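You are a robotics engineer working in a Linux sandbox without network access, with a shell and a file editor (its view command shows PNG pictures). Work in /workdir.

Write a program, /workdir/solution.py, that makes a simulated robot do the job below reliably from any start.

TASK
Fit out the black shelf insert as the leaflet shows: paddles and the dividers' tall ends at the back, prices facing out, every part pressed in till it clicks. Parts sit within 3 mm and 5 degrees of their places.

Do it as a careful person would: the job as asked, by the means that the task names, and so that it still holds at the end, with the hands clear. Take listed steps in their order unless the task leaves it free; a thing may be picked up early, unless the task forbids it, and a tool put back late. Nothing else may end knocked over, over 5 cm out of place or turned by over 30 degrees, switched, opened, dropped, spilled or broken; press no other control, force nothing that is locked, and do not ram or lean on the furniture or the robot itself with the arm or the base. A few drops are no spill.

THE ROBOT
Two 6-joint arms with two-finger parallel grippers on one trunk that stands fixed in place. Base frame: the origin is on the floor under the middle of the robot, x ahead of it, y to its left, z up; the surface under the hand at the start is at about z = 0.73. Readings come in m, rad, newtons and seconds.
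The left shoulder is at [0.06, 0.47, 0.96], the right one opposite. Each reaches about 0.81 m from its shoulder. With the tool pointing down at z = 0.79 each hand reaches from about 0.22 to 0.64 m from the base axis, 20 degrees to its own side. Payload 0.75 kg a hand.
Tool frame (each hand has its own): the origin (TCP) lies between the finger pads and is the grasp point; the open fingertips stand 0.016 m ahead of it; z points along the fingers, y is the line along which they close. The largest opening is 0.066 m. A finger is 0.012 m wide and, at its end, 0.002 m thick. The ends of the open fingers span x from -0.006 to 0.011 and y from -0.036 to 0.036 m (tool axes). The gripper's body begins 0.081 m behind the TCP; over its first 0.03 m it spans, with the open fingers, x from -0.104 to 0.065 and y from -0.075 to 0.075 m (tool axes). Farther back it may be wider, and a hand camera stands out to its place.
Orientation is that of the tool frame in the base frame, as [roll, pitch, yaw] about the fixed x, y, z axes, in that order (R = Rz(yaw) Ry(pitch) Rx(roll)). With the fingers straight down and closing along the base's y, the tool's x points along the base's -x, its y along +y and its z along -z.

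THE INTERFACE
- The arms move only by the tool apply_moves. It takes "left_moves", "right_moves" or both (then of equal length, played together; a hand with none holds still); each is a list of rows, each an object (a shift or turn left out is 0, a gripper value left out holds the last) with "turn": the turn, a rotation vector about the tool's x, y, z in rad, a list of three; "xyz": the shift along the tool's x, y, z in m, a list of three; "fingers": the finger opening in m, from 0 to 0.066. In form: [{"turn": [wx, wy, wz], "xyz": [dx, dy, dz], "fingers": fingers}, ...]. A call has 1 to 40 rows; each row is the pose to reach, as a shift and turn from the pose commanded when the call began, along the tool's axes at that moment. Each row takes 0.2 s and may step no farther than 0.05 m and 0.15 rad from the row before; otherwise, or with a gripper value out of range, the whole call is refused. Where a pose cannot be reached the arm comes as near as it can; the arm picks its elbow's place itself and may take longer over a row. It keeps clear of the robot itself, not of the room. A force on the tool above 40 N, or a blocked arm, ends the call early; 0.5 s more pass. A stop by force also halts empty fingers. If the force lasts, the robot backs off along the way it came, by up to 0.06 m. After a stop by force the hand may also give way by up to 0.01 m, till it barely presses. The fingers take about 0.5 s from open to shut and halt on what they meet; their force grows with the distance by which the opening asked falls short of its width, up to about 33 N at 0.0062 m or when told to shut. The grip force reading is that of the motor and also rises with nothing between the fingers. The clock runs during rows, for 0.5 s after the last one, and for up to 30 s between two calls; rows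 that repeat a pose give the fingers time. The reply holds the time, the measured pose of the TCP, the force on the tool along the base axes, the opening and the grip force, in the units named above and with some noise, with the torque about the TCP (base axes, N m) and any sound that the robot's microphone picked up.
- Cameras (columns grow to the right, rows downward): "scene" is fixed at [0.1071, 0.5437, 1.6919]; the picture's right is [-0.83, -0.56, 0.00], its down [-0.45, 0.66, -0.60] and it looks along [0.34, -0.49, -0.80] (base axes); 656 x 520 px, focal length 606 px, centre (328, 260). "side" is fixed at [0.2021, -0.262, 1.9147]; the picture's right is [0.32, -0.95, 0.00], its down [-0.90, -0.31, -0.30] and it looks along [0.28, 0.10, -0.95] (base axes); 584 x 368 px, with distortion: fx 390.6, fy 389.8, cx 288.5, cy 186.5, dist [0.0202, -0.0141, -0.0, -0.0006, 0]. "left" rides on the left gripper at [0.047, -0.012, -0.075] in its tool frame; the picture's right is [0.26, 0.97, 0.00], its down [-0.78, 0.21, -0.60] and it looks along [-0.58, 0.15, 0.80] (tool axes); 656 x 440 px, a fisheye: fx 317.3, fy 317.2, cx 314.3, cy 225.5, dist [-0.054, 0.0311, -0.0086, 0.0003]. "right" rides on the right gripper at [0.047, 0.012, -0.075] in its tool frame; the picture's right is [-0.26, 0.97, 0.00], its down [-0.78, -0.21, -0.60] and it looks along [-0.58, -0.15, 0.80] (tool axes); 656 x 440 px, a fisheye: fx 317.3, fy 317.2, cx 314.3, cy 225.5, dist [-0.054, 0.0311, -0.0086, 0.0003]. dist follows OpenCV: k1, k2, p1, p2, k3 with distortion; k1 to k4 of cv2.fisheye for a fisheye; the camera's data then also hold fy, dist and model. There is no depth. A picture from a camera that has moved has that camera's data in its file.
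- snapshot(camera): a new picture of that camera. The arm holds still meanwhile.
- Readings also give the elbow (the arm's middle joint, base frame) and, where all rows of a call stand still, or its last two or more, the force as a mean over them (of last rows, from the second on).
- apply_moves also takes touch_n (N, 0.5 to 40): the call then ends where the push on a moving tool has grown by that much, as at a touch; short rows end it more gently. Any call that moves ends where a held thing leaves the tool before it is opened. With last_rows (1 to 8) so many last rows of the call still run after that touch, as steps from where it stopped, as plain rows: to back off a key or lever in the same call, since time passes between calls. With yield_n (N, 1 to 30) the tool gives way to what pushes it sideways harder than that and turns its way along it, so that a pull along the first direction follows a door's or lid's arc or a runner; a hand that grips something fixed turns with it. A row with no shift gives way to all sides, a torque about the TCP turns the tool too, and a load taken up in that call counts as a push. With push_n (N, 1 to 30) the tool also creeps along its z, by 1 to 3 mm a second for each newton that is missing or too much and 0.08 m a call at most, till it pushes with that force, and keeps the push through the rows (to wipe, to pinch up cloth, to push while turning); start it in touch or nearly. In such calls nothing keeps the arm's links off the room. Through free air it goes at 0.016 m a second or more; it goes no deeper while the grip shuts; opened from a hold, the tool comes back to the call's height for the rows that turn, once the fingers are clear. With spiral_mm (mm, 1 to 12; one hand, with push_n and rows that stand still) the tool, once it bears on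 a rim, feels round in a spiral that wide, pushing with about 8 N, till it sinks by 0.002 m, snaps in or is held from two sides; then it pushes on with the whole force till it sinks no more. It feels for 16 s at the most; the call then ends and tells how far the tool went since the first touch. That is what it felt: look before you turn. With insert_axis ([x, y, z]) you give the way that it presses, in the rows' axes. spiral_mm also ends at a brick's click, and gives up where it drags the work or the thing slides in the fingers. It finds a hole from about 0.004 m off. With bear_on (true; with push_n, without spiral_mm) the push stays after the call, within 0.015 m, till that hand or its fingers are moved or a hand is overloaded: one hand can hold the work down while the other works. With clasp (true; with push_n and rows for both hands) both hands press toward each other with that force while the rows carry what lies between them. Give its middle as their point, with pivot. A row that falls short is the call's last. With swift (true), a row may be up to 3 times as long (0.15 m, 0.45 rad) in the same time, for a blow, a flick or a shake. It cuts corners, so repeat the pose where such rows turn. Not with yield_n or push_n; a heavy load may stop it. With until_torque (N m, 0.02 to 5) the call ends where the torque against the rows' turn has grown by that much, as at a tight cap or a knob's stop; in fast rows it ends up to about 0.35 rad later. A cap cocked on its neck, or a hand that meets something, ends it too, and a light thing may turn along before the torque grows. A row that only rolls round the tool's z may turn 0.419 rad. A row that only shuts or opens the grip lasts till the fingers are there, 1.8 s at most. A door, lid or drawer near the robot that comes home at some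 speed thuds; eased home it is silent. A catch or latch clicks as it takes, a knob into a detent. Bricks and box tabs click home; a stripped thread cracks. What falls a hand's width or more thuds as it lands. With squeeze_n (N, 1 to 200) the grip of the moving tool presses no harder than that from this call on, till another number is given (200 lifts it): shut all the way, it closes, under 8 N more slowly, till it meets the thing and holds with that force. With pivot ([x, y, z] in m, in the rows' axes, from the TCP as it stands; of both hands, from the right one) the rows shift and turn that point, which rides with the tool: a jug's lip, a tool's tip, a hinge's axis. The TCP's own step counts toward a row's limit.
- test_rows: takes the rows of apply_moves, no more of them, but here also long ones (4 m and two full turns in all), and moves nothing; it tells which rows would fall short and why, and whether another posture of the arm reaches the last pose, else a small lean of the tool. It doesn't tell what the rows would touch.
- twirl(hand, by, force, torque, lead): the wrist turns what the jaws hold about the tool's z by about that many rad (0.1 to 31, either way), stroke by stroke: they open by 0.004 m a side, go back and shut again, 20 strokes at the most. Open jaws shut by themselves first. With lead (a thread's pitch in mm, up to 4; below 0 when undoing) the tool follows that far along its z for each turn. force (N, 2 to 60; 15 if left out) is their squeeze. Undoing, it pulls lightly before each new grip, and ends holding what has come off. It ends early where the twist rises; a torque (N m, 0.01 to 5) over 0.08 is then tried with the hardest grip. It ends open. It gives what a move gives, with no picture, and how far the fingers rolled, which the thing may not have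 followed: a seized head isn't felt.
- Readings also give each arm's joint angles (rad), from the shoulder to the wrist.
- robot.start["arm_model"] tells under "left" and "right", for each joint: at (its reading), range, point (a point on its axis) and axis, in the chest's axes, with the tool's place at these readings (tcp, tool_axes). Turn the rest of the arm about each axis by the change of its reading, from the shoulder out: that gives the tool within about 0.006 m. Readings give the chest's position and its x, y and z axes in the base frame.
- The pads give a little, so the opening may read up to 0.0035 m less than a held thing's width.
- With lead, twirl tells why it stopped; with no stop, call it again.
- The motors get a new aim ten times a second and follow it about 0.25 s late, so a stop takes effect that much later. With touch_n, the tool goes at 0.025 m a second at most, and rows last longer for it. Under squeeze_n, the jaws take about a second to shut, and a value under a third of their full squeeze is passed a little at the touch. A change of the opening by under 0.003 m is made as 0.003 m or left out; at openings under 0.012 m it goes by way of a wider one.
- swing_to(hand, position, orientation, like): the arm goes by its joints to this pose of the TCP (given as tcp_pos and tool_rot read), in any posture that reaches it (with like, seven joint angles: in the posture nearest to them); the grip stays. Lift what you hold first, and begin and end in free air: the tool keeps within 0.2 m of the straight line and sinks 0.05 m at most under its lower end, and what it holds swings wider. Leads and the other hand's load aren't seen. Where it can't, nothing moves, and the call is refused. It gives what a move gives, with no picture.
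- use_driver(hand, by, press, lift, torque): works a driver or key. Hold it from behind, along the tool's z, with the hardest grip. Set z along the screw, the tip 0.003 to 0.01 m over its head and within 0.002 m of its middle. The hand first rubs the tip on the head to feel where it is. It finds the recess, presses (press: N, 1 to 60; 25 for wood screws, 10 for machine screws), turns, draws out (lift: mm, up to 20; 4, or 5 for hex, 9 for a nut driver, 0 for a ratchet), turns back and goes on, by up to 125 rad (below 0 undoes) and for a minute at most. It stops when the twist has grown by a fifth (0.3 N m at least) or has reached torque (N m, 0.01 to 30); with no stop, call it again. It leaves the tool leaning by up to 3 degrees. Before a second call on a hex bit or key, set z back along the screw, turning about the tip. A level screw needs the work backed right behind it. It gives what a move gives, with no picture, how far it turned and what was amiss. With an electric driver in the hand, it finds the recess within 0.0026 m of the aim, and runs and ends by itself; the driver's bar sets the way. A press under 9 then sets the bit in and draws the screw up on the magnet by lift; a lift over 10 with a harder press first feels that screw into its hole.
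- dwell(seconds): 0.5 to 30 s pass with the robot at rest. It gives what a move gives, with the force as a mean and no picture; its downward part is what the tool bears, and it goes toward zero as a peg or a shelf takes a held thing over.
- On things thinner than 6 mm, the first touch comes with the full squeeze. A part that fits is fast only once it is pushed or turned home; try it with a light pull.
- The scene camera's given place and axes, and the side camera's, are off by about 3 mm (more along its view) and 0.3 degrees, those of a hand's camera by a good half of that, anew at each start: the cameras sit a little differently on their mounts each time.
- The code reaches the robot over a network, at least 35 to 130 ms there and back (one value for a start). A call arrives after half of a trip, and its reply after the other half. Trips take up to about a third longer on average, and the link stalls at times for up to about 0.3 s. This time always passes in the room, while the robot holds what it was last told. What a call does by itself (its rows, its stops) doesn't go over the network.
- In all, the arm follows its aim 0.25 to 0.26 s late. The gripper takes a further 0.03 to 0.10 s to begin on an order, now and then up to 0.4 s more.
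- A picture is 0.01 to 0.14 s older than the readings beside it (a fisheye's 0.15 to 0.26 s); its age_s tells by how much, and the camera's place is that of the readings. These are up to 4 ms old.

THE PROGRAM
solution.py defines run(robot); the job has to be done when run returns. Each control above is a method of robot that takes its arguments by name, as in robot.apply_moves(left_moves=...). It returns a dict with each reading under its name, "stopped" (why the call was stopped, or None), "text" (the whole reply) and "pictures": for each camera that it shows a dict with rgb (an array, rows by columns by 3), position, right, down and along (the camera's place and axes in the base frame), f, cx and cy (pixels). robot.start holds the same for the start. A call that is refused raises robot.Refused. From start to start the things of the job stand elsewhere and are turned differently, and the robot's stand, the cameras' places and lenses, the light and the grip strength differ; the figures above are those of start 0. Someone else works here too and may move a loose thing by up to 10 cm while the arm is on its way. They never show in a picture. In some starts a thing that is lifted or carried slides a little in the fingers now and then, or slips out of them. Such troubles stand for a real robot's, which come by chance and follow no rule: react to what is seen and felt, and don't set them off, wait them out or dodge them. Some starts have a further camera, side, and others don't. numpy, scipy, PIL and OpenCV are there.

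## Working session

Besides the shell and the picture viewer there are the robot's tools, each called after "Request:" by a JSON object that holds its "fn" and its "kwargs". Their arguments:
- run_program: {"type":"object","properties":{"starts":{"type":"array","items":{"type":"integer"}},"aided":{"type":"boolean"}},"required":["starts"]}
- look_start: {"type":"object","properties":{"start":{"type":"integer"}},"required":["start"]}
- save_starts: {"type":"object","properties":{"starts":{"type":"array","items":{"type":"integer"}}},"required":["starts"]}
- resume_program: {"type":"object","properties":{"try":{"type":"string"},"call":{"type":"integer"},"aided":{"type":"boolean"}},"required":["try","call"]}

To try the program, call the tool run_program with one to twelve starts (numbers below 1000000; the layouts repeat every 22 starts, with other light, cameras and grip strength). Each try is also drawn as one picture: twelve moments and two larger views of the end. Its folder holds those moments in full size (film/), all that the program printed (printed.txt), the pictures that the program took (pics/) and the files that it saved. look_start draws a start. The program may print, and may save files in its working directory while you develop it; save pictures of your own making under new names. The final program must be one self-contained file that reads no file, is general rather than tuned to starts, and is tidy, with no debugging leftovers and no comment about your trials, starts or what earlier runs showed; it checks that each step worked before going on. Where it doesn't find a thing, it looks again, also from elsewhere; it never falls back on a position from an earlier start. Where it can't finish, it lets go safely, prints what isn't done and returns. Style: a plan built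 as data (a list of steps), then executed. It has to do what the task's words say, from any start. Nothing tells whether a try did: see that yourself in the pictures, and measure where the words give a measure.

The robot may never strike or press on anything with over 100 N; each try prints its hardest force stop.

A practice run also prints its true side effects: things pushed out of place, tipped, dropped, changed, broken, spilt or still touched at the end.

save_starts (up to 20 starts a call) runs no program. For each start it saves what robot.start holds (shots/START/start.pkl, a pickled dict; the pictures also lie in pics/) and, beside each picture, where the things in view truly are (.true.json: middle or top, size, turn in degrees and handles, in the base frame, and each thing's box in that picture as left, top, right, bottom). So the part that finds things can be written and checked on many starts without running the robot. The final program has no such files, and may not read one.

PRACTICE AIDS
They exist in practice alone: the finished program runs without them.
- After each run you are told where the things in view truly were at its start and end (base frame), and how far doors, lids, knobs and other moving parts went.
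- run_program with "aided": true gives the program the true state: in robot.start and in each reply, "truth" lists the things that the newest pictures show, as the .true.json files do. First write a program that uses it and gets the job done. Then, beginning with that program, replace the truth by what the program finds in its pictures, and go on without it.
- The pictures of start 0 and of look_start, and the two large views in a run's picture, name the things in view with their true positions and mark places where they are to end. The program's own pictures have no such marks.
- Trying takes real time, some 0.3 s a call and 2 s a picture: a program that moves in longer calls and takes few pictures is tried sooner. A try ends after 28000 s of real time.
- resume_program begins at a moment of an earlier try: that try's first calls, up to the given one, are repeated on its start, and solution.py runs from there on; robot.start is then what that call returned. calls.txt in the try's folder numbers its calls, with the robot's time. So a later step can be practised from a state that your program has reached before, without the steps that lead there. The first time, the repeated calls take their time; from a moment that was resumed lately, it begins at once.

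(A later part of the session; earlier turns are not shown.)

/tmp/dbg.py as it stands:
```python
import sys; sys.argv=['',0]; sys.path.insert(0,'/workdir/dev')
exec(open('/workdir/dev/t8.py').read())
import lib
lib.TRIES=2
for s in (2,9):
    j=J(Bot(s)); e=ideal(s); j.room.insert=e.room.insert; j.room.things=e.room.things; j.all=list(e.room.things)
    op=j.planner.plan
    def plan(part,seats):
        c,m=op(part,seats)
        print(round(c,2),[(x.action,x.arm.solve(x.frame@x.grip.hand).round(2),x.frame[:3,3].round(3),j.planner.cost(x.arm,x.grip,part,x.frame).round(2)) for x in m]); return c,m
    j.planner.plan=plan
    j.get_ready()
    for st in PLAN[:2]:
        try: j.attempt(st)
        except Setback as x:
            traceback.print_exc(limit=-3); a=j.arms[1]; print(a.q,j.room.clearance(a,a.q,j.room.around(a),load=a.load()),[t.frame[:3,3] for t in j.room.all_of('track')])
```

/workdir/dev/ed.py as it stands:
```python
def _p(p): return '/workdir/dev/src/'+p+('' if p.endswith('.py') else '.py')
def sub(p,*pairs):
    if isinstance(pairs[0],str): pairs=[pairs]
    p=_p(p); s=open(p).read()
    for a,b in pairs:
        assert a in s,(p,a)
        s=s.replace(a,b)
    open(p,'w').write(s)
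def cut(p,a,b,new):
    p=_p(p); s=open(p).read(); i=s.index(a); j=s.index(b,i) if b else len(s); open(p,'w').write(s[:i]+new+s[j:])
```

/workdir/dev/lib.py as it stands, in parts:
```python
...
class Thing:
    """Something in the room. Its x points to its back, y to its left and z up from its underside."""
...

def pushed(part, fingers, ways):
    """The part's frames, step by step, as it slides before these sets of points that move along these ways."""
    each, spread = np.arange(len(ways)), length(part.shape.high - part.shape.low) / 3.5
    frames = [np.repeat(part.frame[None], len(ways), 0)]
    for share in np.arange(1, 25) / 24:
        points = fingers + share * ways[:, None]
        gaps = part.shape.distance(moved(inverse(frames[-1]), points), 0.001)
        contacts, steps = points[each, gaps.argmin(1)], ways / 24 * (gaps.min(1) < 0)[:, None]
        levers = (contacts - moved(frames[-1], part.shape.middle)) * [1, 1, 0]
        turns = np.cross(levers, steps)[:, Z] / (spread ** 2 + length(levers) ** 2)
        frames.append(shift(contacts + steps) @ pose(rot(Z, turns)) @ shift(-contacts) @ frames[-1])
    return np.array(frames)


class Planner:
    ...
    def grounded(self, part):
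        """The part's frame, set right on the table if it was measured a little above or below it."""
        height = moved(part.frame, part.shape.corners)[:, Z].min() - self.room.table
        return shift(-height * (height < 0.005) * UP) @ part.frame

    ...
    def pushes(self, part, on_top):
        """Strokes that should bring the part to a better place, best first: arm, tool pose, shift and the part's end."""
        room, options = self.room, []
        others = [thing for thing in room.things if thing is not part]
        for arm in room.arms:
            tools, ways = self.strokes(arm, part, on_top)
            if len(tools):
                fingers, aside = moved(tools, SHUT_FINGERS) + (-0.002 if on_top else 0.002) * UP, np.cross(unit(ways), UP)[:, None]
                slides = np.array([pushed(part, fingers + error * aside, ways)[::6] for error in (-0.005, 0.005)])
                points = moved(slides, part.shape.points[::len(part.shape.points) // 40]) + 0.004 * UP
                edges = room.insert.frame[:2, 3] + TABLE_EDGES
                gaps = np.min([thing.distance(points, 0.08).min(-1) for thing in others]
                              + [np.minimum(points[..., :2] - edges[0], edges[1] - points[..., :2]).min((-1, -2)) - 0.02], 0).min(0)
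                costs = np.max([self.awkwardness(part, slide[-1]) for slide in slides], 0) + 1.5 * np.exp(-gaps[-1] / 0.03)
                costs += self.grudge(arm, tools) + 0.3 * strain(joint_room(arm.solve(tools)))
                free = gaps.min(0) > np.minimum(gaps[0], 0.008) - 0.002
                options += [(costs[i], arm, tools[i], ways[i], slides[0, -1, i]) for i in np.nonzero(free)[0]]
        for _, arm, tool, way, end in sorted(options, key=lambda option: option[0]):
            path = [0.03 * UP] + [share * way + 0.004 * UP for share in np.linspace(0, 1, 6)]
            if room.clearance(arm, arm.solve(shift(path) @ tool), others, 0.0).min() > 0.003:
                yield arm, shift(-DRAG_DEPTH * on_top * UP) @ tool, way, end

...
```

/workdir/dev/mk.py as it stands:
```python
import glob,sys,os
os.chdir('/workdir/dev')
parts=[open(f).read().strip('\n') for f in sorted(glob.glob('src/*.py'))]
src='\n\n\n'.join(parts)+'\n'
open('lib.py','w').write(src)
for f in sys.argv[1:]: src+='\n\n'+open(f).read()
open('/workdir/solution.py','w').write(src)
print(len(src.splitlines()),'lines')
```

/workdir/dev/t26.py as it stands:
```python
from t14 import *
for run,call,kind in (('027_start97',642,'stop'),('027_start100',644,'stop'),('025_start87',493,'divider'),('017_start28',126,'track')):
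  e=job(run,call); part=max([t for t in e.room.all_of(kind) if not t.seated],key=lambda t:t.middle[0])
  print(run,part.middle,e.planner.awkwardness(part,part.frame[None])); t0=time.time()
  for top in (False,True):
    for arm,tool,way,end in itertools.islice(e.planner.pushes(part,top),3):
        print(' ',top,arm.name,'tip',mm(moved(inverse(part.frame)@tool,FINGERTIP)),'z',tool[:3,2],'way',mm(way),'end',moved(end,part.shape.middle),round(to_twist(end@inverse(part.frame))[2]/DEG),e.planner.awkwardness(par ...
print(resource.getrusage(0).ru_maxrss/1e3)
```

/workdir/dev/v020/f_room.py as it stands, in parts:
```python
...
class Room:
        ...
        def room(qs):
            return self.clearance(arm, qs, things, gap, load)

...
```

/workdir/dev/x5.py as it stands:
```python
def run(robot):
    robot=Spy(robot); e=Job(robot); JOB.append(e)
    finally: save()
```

```bash
cd /workdir/dev; python3 - <<'E'
from ed import *
sub('g_plan',('def pushed(part, fingers, ways):','def pushed(part, fingers, ways, turning):'),
 ('turns = np.cross(levers, steps)','turns = turning * np.cross(levers, steps)'),
 ('pushed(part, fingers + error * aside, ways)','pushed(part, fingers + error * aside, ways, not on_top)'))
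E
python3 mk.py dbg.py x5.py; OMP_NUM_THREADS=1 python3 t26.py | grep -v False; cd ../runs; grep -B4 "left the tool" 0{17,18,20,21,25,27}_start*/trace.txt | grep -v "^--" | grep "\- [a-z_]* call\|Setback" | cut -c1-150; cat 0{18,20,21,25,27}_start*/trace.txt | grep Setback | sed 's/in row [0-9]*//; s/[0-9.]* N//' | cut -c1-110 | sort | uniq -c | sort -rn
```

```text
2428 lines
027_start97 [ 0.682 -0.173  0.737] [8.489]
  True right tip [-7.7  2.5 21.5] z [ 0.519  0.494 -0.697] way [-31.6 -71.8   0. ] end [ 0.654 -0.236  0.737] 0 [6.96] 0.149 6s
  True right tip [  4.2 -10.7  32. ] z [ 0.454  0.285 -0.845] way [-56.  -43.1   0. ] end [ 0.626 -0.216  0.737] 0 [6.438] 0.013 6s
  True right tip [-3.3 -0.4  9.6] z [ 0.299  0.337 -0.893] way [-19.7 -53.9   0. ] end [ 0.662 -0.227  0.737] 0 [7.291] 0.033 6s
027_start100 [ 0.753 -0.395  0.735] [5.71]
  True right tip [ -7.4 -11.1  18.1] z [ 0.755 -0.423 -0.501] way [-75.6  -2.2   0. ] end [ 0.677 -0.398  0.735] 0 [1.908] 0.037 4s
  True right tip [-6.7  3.3 13.4] z [ 0.657  0.583 -0.478] way [-75.   2.   0.] end [ 0.678 -0.393  0.735] 0 [1.908] 0.016 4s
  True right tip [ -5.9 -13.3  25.7] z [ 0.862 -0.085 -0.5  ] way [-69.7  18.    0. ] end [ 0.683 -0.378  0.735] 0 [2.045] 0.109 4s
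025_start87 [0.738 0.374 0.735] [6.464]
  True left tip [ 9.7  2.4 20.9] z [ 0.604 -0.135 -0.785] way [-65.1  45.6   0. ] end [0.673 0.42  0.735] 0 [2.322] 0.063 4s
  True left tip [-1.1  2.3 51.4] z [ 0.499  0.1   -0.861] way [-63.2  43.3   0. ] end [0.675 0.418 0.735] 0 [2.427] 0.097 4s
  True left tip [-0.4  2.6 24. ] z [ 0.596  0.076 -0.799] way [-65.3  39.2   0. ] end [0.673 0.414 0.735] 0 [2.406] 0.066 5s
017_start28 [ 0.601 -0.213  0.748] [0.177]
  True right tip [ 41.5 -13.6  25.6] z [ 0.202  0.347 -0.916] way [ 15.7 -35.1   0. ] end [ 0.617 -0.248  0.748] 0 [0.154] 0.359 5s
  True right tip [ 44.4 -14.5  27.4] z [ 0.249  0.482 -0.84 ] way [ 24.9 -31.1   0. ] end [ 0.626 -0.244  0.748] 0 [0.158] 0.222 5s
  True right tip [ 45.9 -14.8  11. ] z [ 0.124  0.509 -0.852] way [ 18.4 -28.5   0. ] end [ 0.62  -0.241  0.748] 0 [0.159] 0.296 5s
194.756
017_start24/trace.txt:Setback: the left arm was stopped: stopped in row 6 (left hand): the held thing left the tool; the commanded pose is now the mea
018_start26/trace.txt-- fit call 403 t 1132.8 cpu 190
018_start26/trace.txt:Setback: the left arm was stopped: stopped in row 7 (left hand): the held thing left the tool; the commanded pose is now the mea
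018_start26/trace.txt:Setback: the left arm was stopped: stopped in row 7 (left hand): the held thing left the tool; the commanded pose is now the mea
018_start28/trace.txt:Setback: the right arm was stopped: stopped in row 6 (right hand): the held thing left the tool; the commanded pose is now the m
021_start63/trace.txt-- hold_out call 419 t 1176.0 cpu 194
021_start63/trace.txt:Setback: the left arm was stopped: stopped in row 11 (left hand): the held thing left the tool; the commanded pose is now the me
025_start69/trace.txt:Setback: the left arm was stopped: stopped in row 8 (left hand): the held thing left the tool; the commanded pose is now the mea
027_start109/trace.txt-- fit call 196 t 610.9 cpu 142
027_start109/trace.txt:Setback: the right arm was stopped: stopped in row 4 (right hand): the held thing left the tool; the commanded pose is now the 
     36 Setback: the divider is not where it was
     30 Setback: the stop is not where it was
     19 Setback: there is no place to set the divider down
     17 Setback: the stop sits otherwise in the fingers than planned
     16 Setback: the divider lies out of reach
     15 Setback: the divider sits otherwise in the fingers than planned
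     12 Setback: the track is not where it was
     11 Setback: the stop lies out of reach
      6 Setback: the track sits otherwise in the fingers than planned
      5 Setback: the stop lies otherwise than planned
      5 Setback: no stop is to be seen
      4 Setback: the left arm was stopped: stopped  (left hand): the held thing left the tool; the commanded pose is n
      3 Setback: no divider is to be seen
      2 Setback: the track lies otherwise than planned
      2 Setback: the tag sits otherwise in the fingers than planned
      2 Setback: the right arm was stopped: stopped  (right hand): the held thing left the tool; the commanded pose is
      2 Setback: the right arm was stopped: stopped  (right hand): the force on the tool passed its limit at  (the rea
      2 Setback: the divider lies otherwise than planned
      1 Setback: the track does not go into its seat
      1 Setback: the divider does not go into its seat
```

```bash
cd /workdir/dev; python3 - <<'E'
from ed import *
sub('g_plan',('''        others = [thing for thing in room.things if thing is not part]
        for arm in room.arms:
            tools, ways''','''        others = [thing for thing in room.things if thing is not part]
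        part = Thing(part.kind, self.grounded(part))
        for arm in room.arms:
            tools, ways'''))
E
python3 mk.py dbg.py x5.py; OMP_NUM_THREADS=1 python3 t26.py | cut -c1-170; cat xdrop.py x10.py; awk 'length>120' lib.py | wc -l; awk 'length>130' lib.py | wc -l; python3 -m pyflakes lib.py; python3 -m pycodestyle --version
```

```text
2429 lines
027_start97 [ 0.682 -0.173  0.737] [8.489]
  True right tip [-8.1  2.5 21.4] z [ 0.519  0.494 -0.697] way [-31.6 -71.8   0. ] end [ 0.654 -0.236  0.737] 0 [0.663] 0.15 6s
  True right tip [ 1.4  3.1 39.5] z [ 0.558  0.33  -0.761] way [-14.6 -49.9   0. ] end [ 0.667 -0.223  0.737] 0 [0.728] 0.061 6s
  True right tip [-3.7 -0.4  9.5] z [ 0.299  0.337 -0.893] way [-19.7 -53.9   0. ] end [ 0.662 -0.227  0.737] 0 [0.696] 0.034 6s
027_start100 [ 0.753 -0.395  0.735] [5.71]
  False right tip [  0.1 -40.   33.7] z [ 0.518  0.279 -0.809] way [-32.9  50.3   0. ] end [ 0.736 -0.386  0.736] -40 [1.12] 0.072 2s
  False right tip [  0.7 -49.1  31.8] z [ 0.492  0.177 -0.853] way [-15.8  64.4   0. ] end [ 0.746 -0.381  0.736] -48 [1.43] 0.085 2s
  False right tip [ -0.6 -52.2  40. ] z [ 0.587  0.02  -0.81 ] way [-9.6 65.1  0. ] end [ 0.755 -0.38   0.736] -41 [1.841] 0.128 2s
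  True right tip [  0.5 -18.   25.3] z [ 0.605  0.27  -0.749] way [-72.5 -30.1   0. ] end [ 0.68  -0.426  0.736] 0 [0.686] 0.107 4s
  True right tip [ -8.5 -11.1  18. ] z [ 0.755 -0.423 -0.501] way [-75.6  -2.2   0. ] end [ 0.677 -0.398  0.736] 0 [0.856] 0.039 4s
  True right tip [ 1.  -5.5 29.6] z [ 0.522  0.232 -0.821] way [-65.5 -35.3   0. ] end [ 0.687 -0.431  0.736] 0 [0.857] 0.01 4s
025_start87 [0.738 0.374 0.735] [6.464]
  False left tip [-84.2   5.9   4.8] z [ 0.583  0.112 -0.804] way [-15.4  61.2   0. ] end [0.748 0.405 0.736] -24 [2.333] 0.066 2s
  False left tip [-82.1   2.4  -7.1] z [ 0.761  0.092 -0.643] way [-22.7  57.    0. ] end [0.743 0.403 0.736] -20 [2.715] 0.102 2s
  False left tip [-88.5   5.3  10.4] z [ 0.53  -0.137 -0.837] way [-10.8  59.6   0. ] end [0.749 0.404 0.736] -20 [2.97] 0.14 2s
  True left tip [ 9.8  1.2 20.7] z [ 0.604 -0.135 -0.785] way [-65.1  45.6   0. ] end [0.673 0.42  0.736] 0 [2.312] 0.066 4s
  True left tip [-1.1  1.2 51.2] z [ 0.499  0.1   -0.861] way [-63.2  43.3   0. ] end [0.675 0.418 0.736] 0 [2.417] 0.099 5s
  True left tip [-0.3  1.5 23.8] z [ 0.596  0.076 -0.799] way [-65.3  39.2   0. ] end [0.673 0.414 0.736] 0 [2.397] 0.068 5s
017_start28 [ 0.601 -0.213  0.748] [0.177]
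  False right tip [84.9 -9.  -6.4] z [ 0.265 -0.035 -0.964] way [ 11.5 -35.8   0. ] end [ 0.614 -0.238  0.749] 3 [0.147] 0.188 2s
  False right tip [84.4 -8.9 -8.8] z [ 0.202  0.132 -0.97 ] way [  7.5 -52.5   0. ] end [ 0.619 -0.252  0.749] 10 [0.126] 0.21 2s
  False right tip [82.4  2.8 22.6] z [ 0.147  0.104 -0.984] way [ 44.2 -34.2   0. ] end [ 0.64  -0.249  0.749] -5 [0.179] 0.27 2s
  True right tip [ 41.5 -14.8  25.6] z [ 0.202  0.347 -0.916] way [ 15.7 -35.1   0. ] end [ 0.617 -0.248  0.749] 0 [0.154] 0.361 4s
  True right tip [ 44.4 -15.6  27.4] z [ 0.249  0.482 -0.84 ] way [ 24.9 -31.1   0. ] end [ 0.626 -0.244  0.749] 0 [0.158] 0.219 5s
  True right tip [ 45.9 -15.9  10.9] z [ 0.124  0.509 -0.852] way [ 18.4 -28.5   0. ] end [ 0.62  -0.241  0.749] 0 [0.159] 0.299 5s
194.136
def grab(e,part,name=None):
    P=e.planner; fr=P.grounded(part)
    c=[(P.cost(a,g,part,fr)+g.cost,i,a,g) for i,(a,g) in enumerate(itertools.product(e.arms,grips(part.kind))) if name in(None,a.name[0])]
    _,_,a,g=min(c)
    try: e.take(part,Move('take',a,part.frame,g))
    except Setback as s: print('take:',s)
    return a
def drop(e,a,xy,rng,tilt=.5,height=.03):
    part=a.held.part; mid=shift(part.shape.middle); best=None
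    for k in range(400):
        R=Rotation.from_rotvec(rng.normal(size=3)*[tilt,tilt,.6]).as_matrix()@part.frame[:3,:3]
        for z in np.arange(.75,.92,.005):
            fr=pose(R,[*xy,z])@inverse(mid); q=a.solve(fr@inverse(a.held.place))
            if joint_room(q)>.03 and e.room.clearance(a,q,e.room.around(a),gap=OPEN,load=a.load())[0]>.012: 
                if best is None or z<best[0]: best=z,q
                break
        if best and k>12: break
    e.travel(a,best[1]); held,a.held=a.held,None; a.grip(OPEN); a.slide(shift(.04*UP)@a.tool(),.04); e.room.things.remove(part); e.park(a)
    return part
def record(e,part):
    views=e.look_over(part.middle,.17); tr=e.robot.snapshot(camera='scene').get('truth')
    print('  #%d'%len(LOG),'drop',part.kind,part.middle,[(t['name'],t['centre'],t['tilt']) for t in tr or [] if length((t['centre']-part.middle)[:2])<.1 and part.kind in t['name']])
    LOG.append(dict(tag='drop',kind=part.kind,colour=part.colour,centre=part.middle,truth=tr,things=[(t.kind,t.frame,t.colour,t.seated) for t in e.room.things],views=[pack(v) for v in views],call=SPY[0].n))
def wake(robot,run,call):
    e=Job(robot); revive(e,run,call)
    for b in e.arms: b.take(robot.start); b.aim=b.aim_for(b.q); b.astray=True
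    return e
def run(robot):
    robot=Spy(robot); e=wake(robot,'025_start87',493); JOB.append(e)
    try: print('LEFT',[s.name for s in carry_out(e,PLAN[9:10]+PLAN[-1:])][:1],robot.clock,'calls',robot.n)
    finally: save()
70
16
python3.13: No module named pyflakes
python3.13: No module named pycodestyle
```

```bash
cd /workdir/dev; grep -n '.\{121,\}' src/*.py | sed 's/^src\///; s/\.py//' ; grep -n "print(" src/*.py
```

```text
b_shapes:40:            out[some] = np.maximum(out[some], (self.planes[..., :3] @ flat[:, some] + self.planes[..., 3:]).max(1).min(0))
b_shapes:108:        return [(middle + side * half / 2, z) for side in (-1, 1) for half, z in ((width, 0), (width, eaves), (flat, top))]
b_shapes:111:        return [(inner, 0), (inner, 4), (inner + side * (width - flat), 7), (inner + side * width, 7), (inner + side * width, 0)]
b_shapes:169:HAND_MARGINS = np.r_[np.tile(np.interp(FINGER_SKIN[:, Z], [-0.05, 0.005], [4, 0.7]), 2), np.full(len(PALM_SKIN), 7)] * MM
c_arm:106:        times = np.cumsum(np.r_[0, np.maximum(distance / (0.2 * speeds), angle / np.minimum(1.2 * speeds, 0.13)) + 1e-9])
d_vision:118:        contrast = np.where(range_b > 8, 2, shade_b * normal_b[:, Z]) - np.where(range_a > 8, 2, shade_a * normal_a[:, Z])
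e_find:3:DOWNS = {'track': [(0, 0, -1), (0, 1, 0.1), (0, -1, 0.1), (-0.4, 0, 1)], 'divider': [(0, 0, -1), (0, 1, 0.3), (0, -1, 0.3)],
e_find:4:         'stop': [(0, 0, -1), (1, 0, 0.3), (-1, 0, 0.3)], 'tag': [(0, 0, -1), (1, 0, 0), (-1, 0, 0)], 'rack': [(0, 0, -1)]}
e_find:7:           for kind, axis, half in (('divider', X, 0.01), ('stop', Y, 0.0085))}  # with the plate's edge on something low
e_find:9:PAINTS = {'track': ['blue'], 'divider': ['pale'], 'stop': ['pale'], 'tag': ['red', 'yellow', 'green'], 'rack': ['brown']}
e_find:64:    """The edges that the views agree on, level by level above a patch of the table, but for those of explained things."""
e_find:78:                field = edge_field(cv2.remap(grey, fine, None, cv2.INTER_LINEAR)) * cv2.remap(fresh, fine, None, cv2.INTER_LINEAR)[..., None]
e_find:79:                self.edges[level] += np.moveaxis(cv2.resize(field, counts[::-1], interpolation=cv2.INTER_AREA), 2, 0) * weight
e_find:91:        return pixels, cv2.erode(np.float32((view.sight_at(pixels) > ranges) / (1 + (ranges / view.focal[0] / 0.0013) ** 2)), None)
e_find:96:        shown = [np.isin(colours(view, self.cells + level * LEVEL * UP), list(map(COLOURS.index, wanted))) for view in self.views]
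e_find:103:        skyward = [shape.cast(moved(inverse(rest), eye), unit(points - eye) @ rest[:3, :3])[0] > length(points - eye) - 0.001
e_find:134:        gaps = np.float32([np.min([thing.distance(self.cells + level * LEVEL * UP, 0.02) - 0.015 * (thing.kind == 'leaflet')
e_find:139:        odds = gaussian_filter(np.hypot(edges[:, 0], edges[:, 1]) ** 3 * paint, (3, radius / CELL / 2, radius / CELL / 2), mode='constant')
e_find:142:        frames = pose(np.float32(Rotation.random(len(level), 0).as_matrix()), self.cells[i, j] + np.outer(level, LEVEL * UP))[:, None]
e_find:160:        index = np.round((moved(frames, points) - self.cells[0, 0])[..., [Z, X, Y]] / [LEVEL, CELL, CELL]).astype(int) + 1
e_find:196:    """Fits things of this kind to the views from these guesses; returns those that agree with their share, best first."""
e_find:206:        align(thing, near, known, level_at(thing), doubt, reaches=(3, 3, 2, 2) if doubt is LYING_DOUBT else (5, 4, 3, 3, 2, 2))
e_find:213:    trace('confirm', kind, [(round(c[0] - c[1], 2), round(c[1], 2)) for c in sorted(fitted, key=lambda option: -option[0])[:8]])
e_find:231:    """Up to so many things of this kind: those that clearly rest on the table, then tumbled ones, then doubtful ones."""
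e_find:247:            accept(confirm(kind, guesses, views, things, TUMBLED_DOUBT), max([LEAST_AGREEMENT[kind]] + doubtful) + CLEARLY)
f_room:136:        looks = (rot(Z, self.random.uniform(-np.pi, np.pi, count)) @ rot(Y, np.arccos(self.random.uniform(-1, -0.55, count)))
g_plan:60:            area = min((shape.distance(moved(hand, PAD_DOTS + [0, face * width / 2, 0]), 0.001) < 1e-4).sum() for face in (1, -1))
g_plan:135:        lowest = (tools[:, Z, :3] @ hand_shape(round(opening(grip.width) / MM)).corners.T + tools[:, Z, 3:]).min(1) - self.room.table
g_plan:136:        return (lowest > 0.05) & (tools[:, Z, Z] < 0.3) if in_air else (lowest > 0.0007) & (np.abs(tools[:, Z, Y]) < 0.65)
g_plan:152:        qs = arm.solve(np.array([backed_off(frame @ grip.hand, share * APPROACH, in_air) for share in (0, 0.3, 0.6, 1)]))
g_plan:184:        points = moved(spots, part.shape.points[::len(part.shape.points) // 25]) * [1, 1, 0] + (self.room.table + 0.006) * UP
g_plan:187:        return np.where(room > 0.02, np.exp(-np.abs(room - 0.02) / 0.02), np.inf) + 0.5 * np.abs(spots[:, Y, 3] - part.middle[Y])
g_plan:193:        frames = spots @ middle @ from_twist(self.room.random.normal(size=(len(spots), 6)) * np.repeat([0.4, 0], 3)) @ inverse(middle)
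g_plan:195:        lowest = np.minimum(moved(frames, part.shape.corners)[..., Z].min(1), moved(frames, hand)[..., Z].min(1) - 0.006)
g_plan:197:        costs = self.rough_costs(arm, grip, frames, False) + self.crowding(part, frames) + 50 * moved(frames, middle[:3, 3])[:, Z]
g_plan:198:        return next((frame for frame in frames[np.argsort(costs)[:60]] if np.isfinite(self.cost(arm, grip, part, frame))), None)
g_plan:201:        """Random tool poses with the shut fingertips beside the part or on it, and level shifts, that the arm can do."""
g_plan:205:        ways = rot(Z, outward + random.uniform(least, 2 * np.pi - least, count))[..., X] * random.uniform(0.03, 0.08, (count, 1))
g_plan:236:        """Strokes that should bring the part to a better place, best first: arm, tool pose, shift and the part's end."""
g_plan:243:                fingers, aside = moved(tools, SHUT_FINGERS) + (-0.002 if on_top else 0.002) * UP, np.cross(unit(ways), UP)[:, None]
g_plan:244:                slides = np.array([pushed(part, fingers + error * aside, ways, not on_top)[::6] for error in (-0.005, 0.005)])
g_plan:248:                              + [np.minimum(points[..., :2] - edges[0], edges[1] - points[..., :2]).min((-1, -2)) - 0.02], 0).min(0)
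g_plan:249:                costs = np.max([self.awkwardness(part, slide[-1]) for slide in slides], 0) + 1.5 * np.exp(-gaps[-1] / 0.03)
g_plan:268:        last = np.array([[self.cost(arm, grip, part, seat, spread=NARROW_SPREAD, reserve=0.05) for seat in seats] for arm, grip in holds])
g_plan:279:        return cost, take + moves + [Move('fit', holds[chain[-1]][0], seats[last[chain[-1]].argmin()], holds[chain[-1]][1])]
g_plan:290:            pairs[-1, :-1] = np.where([other is arm for other, _ in holds[:-1]], np.inf, np.tile(self.meeting_costs(grip, part.kind), 2))
g_plan:312:                rise, checked[a, b, airborne] = self.check_link(part, holds[a], holds[b], frames, np.float32(costs[a]) + costs[b], airborne)
g_plan:328:                        cost += self.cost(arm, grip, part, frames[i], in_air, bodies) - self.rough_costs(arm, grip, frames[i:i + 1], in_air)[0]
h_eyes:30:        """Draws the hand out of a tight place, far enough for the fingers to go to this opening; tells whether it moved."""
h_eyes:57:                   for q in self.room.vantages(arm, points, factor * distance, self.lenses[arm], earlier, hiding, wander)[:3])
h_eyes:68:        ground = np.stack(np.meshgrid(np.arange(0.25, 0.9, cell), np.arange(-0.55, 0.55, cell), height, indexing='ij'), -1)[:, :, 0]
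h_eyes:107:        unseen = [Thing('unseen', shift(np.r_[(room.insert.middle if centre is None else centre)[:2], room.table]), layer)]
h_eyes:143:        print(np.round(misses,1), [(a.offset*1e3).round() for a in self.arms], insert.frame[:3,3], to_twist(insert.frame)[2])
h_eyes:199:            return thing.kind in STOCK and not (thing.seated or room.holder(thing)) and length((thing.middle - centre)[:2]) < radius
h_eyes:205:        low, high = (np.clip(centre[:2] + way * (radius + 0.03), *(room.insert.frame[:2, 3] + TABLE_EDGES)) for way in (-1, 1))
h_eyes:229:                room.things += detect(kind, count - len(room.all_of(kind)), sweep, views + list(earlier), known(), room.random)
h_eyes:234:        doubts = np.r_[np.tile([0.02] * 3 + [0.06] * 3 + [0.003] * 3 + [0.003] * 3 + [0.004] * 3 + [0.002] * 3, 2), [0.05] * 4]
h_eyes:235:        whiten = [np.linalg.cholesky(np.linalg.inv(np.linalg.inv(view.certainty) + np.diag((0.6 * CAMERA_DOUBT) ** 2))).T
h_eyes:249:        fit = least_squares(lambda values: np.r_[apply(values).ravel(), values], np.zeros(40), loss='soft_l1', f_scale=2)
h_eyes:259:    slopes = np.dstack([cv2.Sobel(image, cv2.CV_32F, *order) / 8 * (view.sight == FREE_SIGHT) for order in ((1, 0), (0, 1))])
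h_eyes:270:    twist = least_squares(lambda t: np.r_[(view.lens(moved(from_twist(t), local)) - best[1]).ravel(), 100 * t[:3], 1000 * t[3:]],
h_eyes:273:    (view.frame, told), = align(Thing('insert', insert.frame), [view], [], insert.frame, [1e-6] * 6, reaches=(6, 6, 4, 3, 3, 2, 2))
i_hands:25:        results.append((merit, cameras[-1] @ inverse(views[-1].frame) @ part.frame, np.where(counts > 30, shares, np.nan)))
j_fit:31:        """Lowers the held part into its seat and presses it till it clicks, through the grip or else with the fingertips."""
j_fit:102:                              changes_about(seat, yaw=(4 * DEG, DEG), x=(0.006, 0.0015), y=(0.006, 0.0015), z=(0.006, 0.003)))
j_fit:117:            usable = turns if edge is None else turns[(np.abs(turns[:, Z, X]) < 0.1) & (np.abs(turns[:, :, X] @ part.frame[:3, edge]) < 0.8)]
j_fit:120:            tools = pose(usable, moved(part.frame, np.array(point) * MM) - (tips * low[..., None]).sum(1) / low.sum(1)[:, None])
j_fit:133:        """Brings shut fingertips over the first of these arms' tool poses that there is a way to; returns that option."""
j_fit:168:            trace('pushed', way, part.middle, moved(end, part.shape.middle), to_twist(end @ inverse(part.frame))[2] / DEG * MM)
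k_job:54:        (cost, moves), part = min(((self.planner.plan(part, seats), part) for part in parts), key=lambda option: option[0][0])
src/e_find.py:297:    print('leaflet',agreement(leaflet, near, [insert]),to_twist(leaflet.frame))
src/e_find.py:312:    print('redness', np.round(redness, 2))
src/h_eyes.py:89:                print(best)
src/h_eyes.py:143:        print(np.round(misses,1), [(a.offset*1e3).round() for a in self.arms], insert.frame[:3,3], to_twist(insert.frame)[2])
src/h_eyes.py:276:    print('insert',round(share,2),end='; ')
src/k_job.py:120:                print(f'Setback: {trouble}')
src/k_job.py:148:        print(f'Not done: {step.name}')
src/k_job.py:150:        print('All parts have clicked into their seats.')
```

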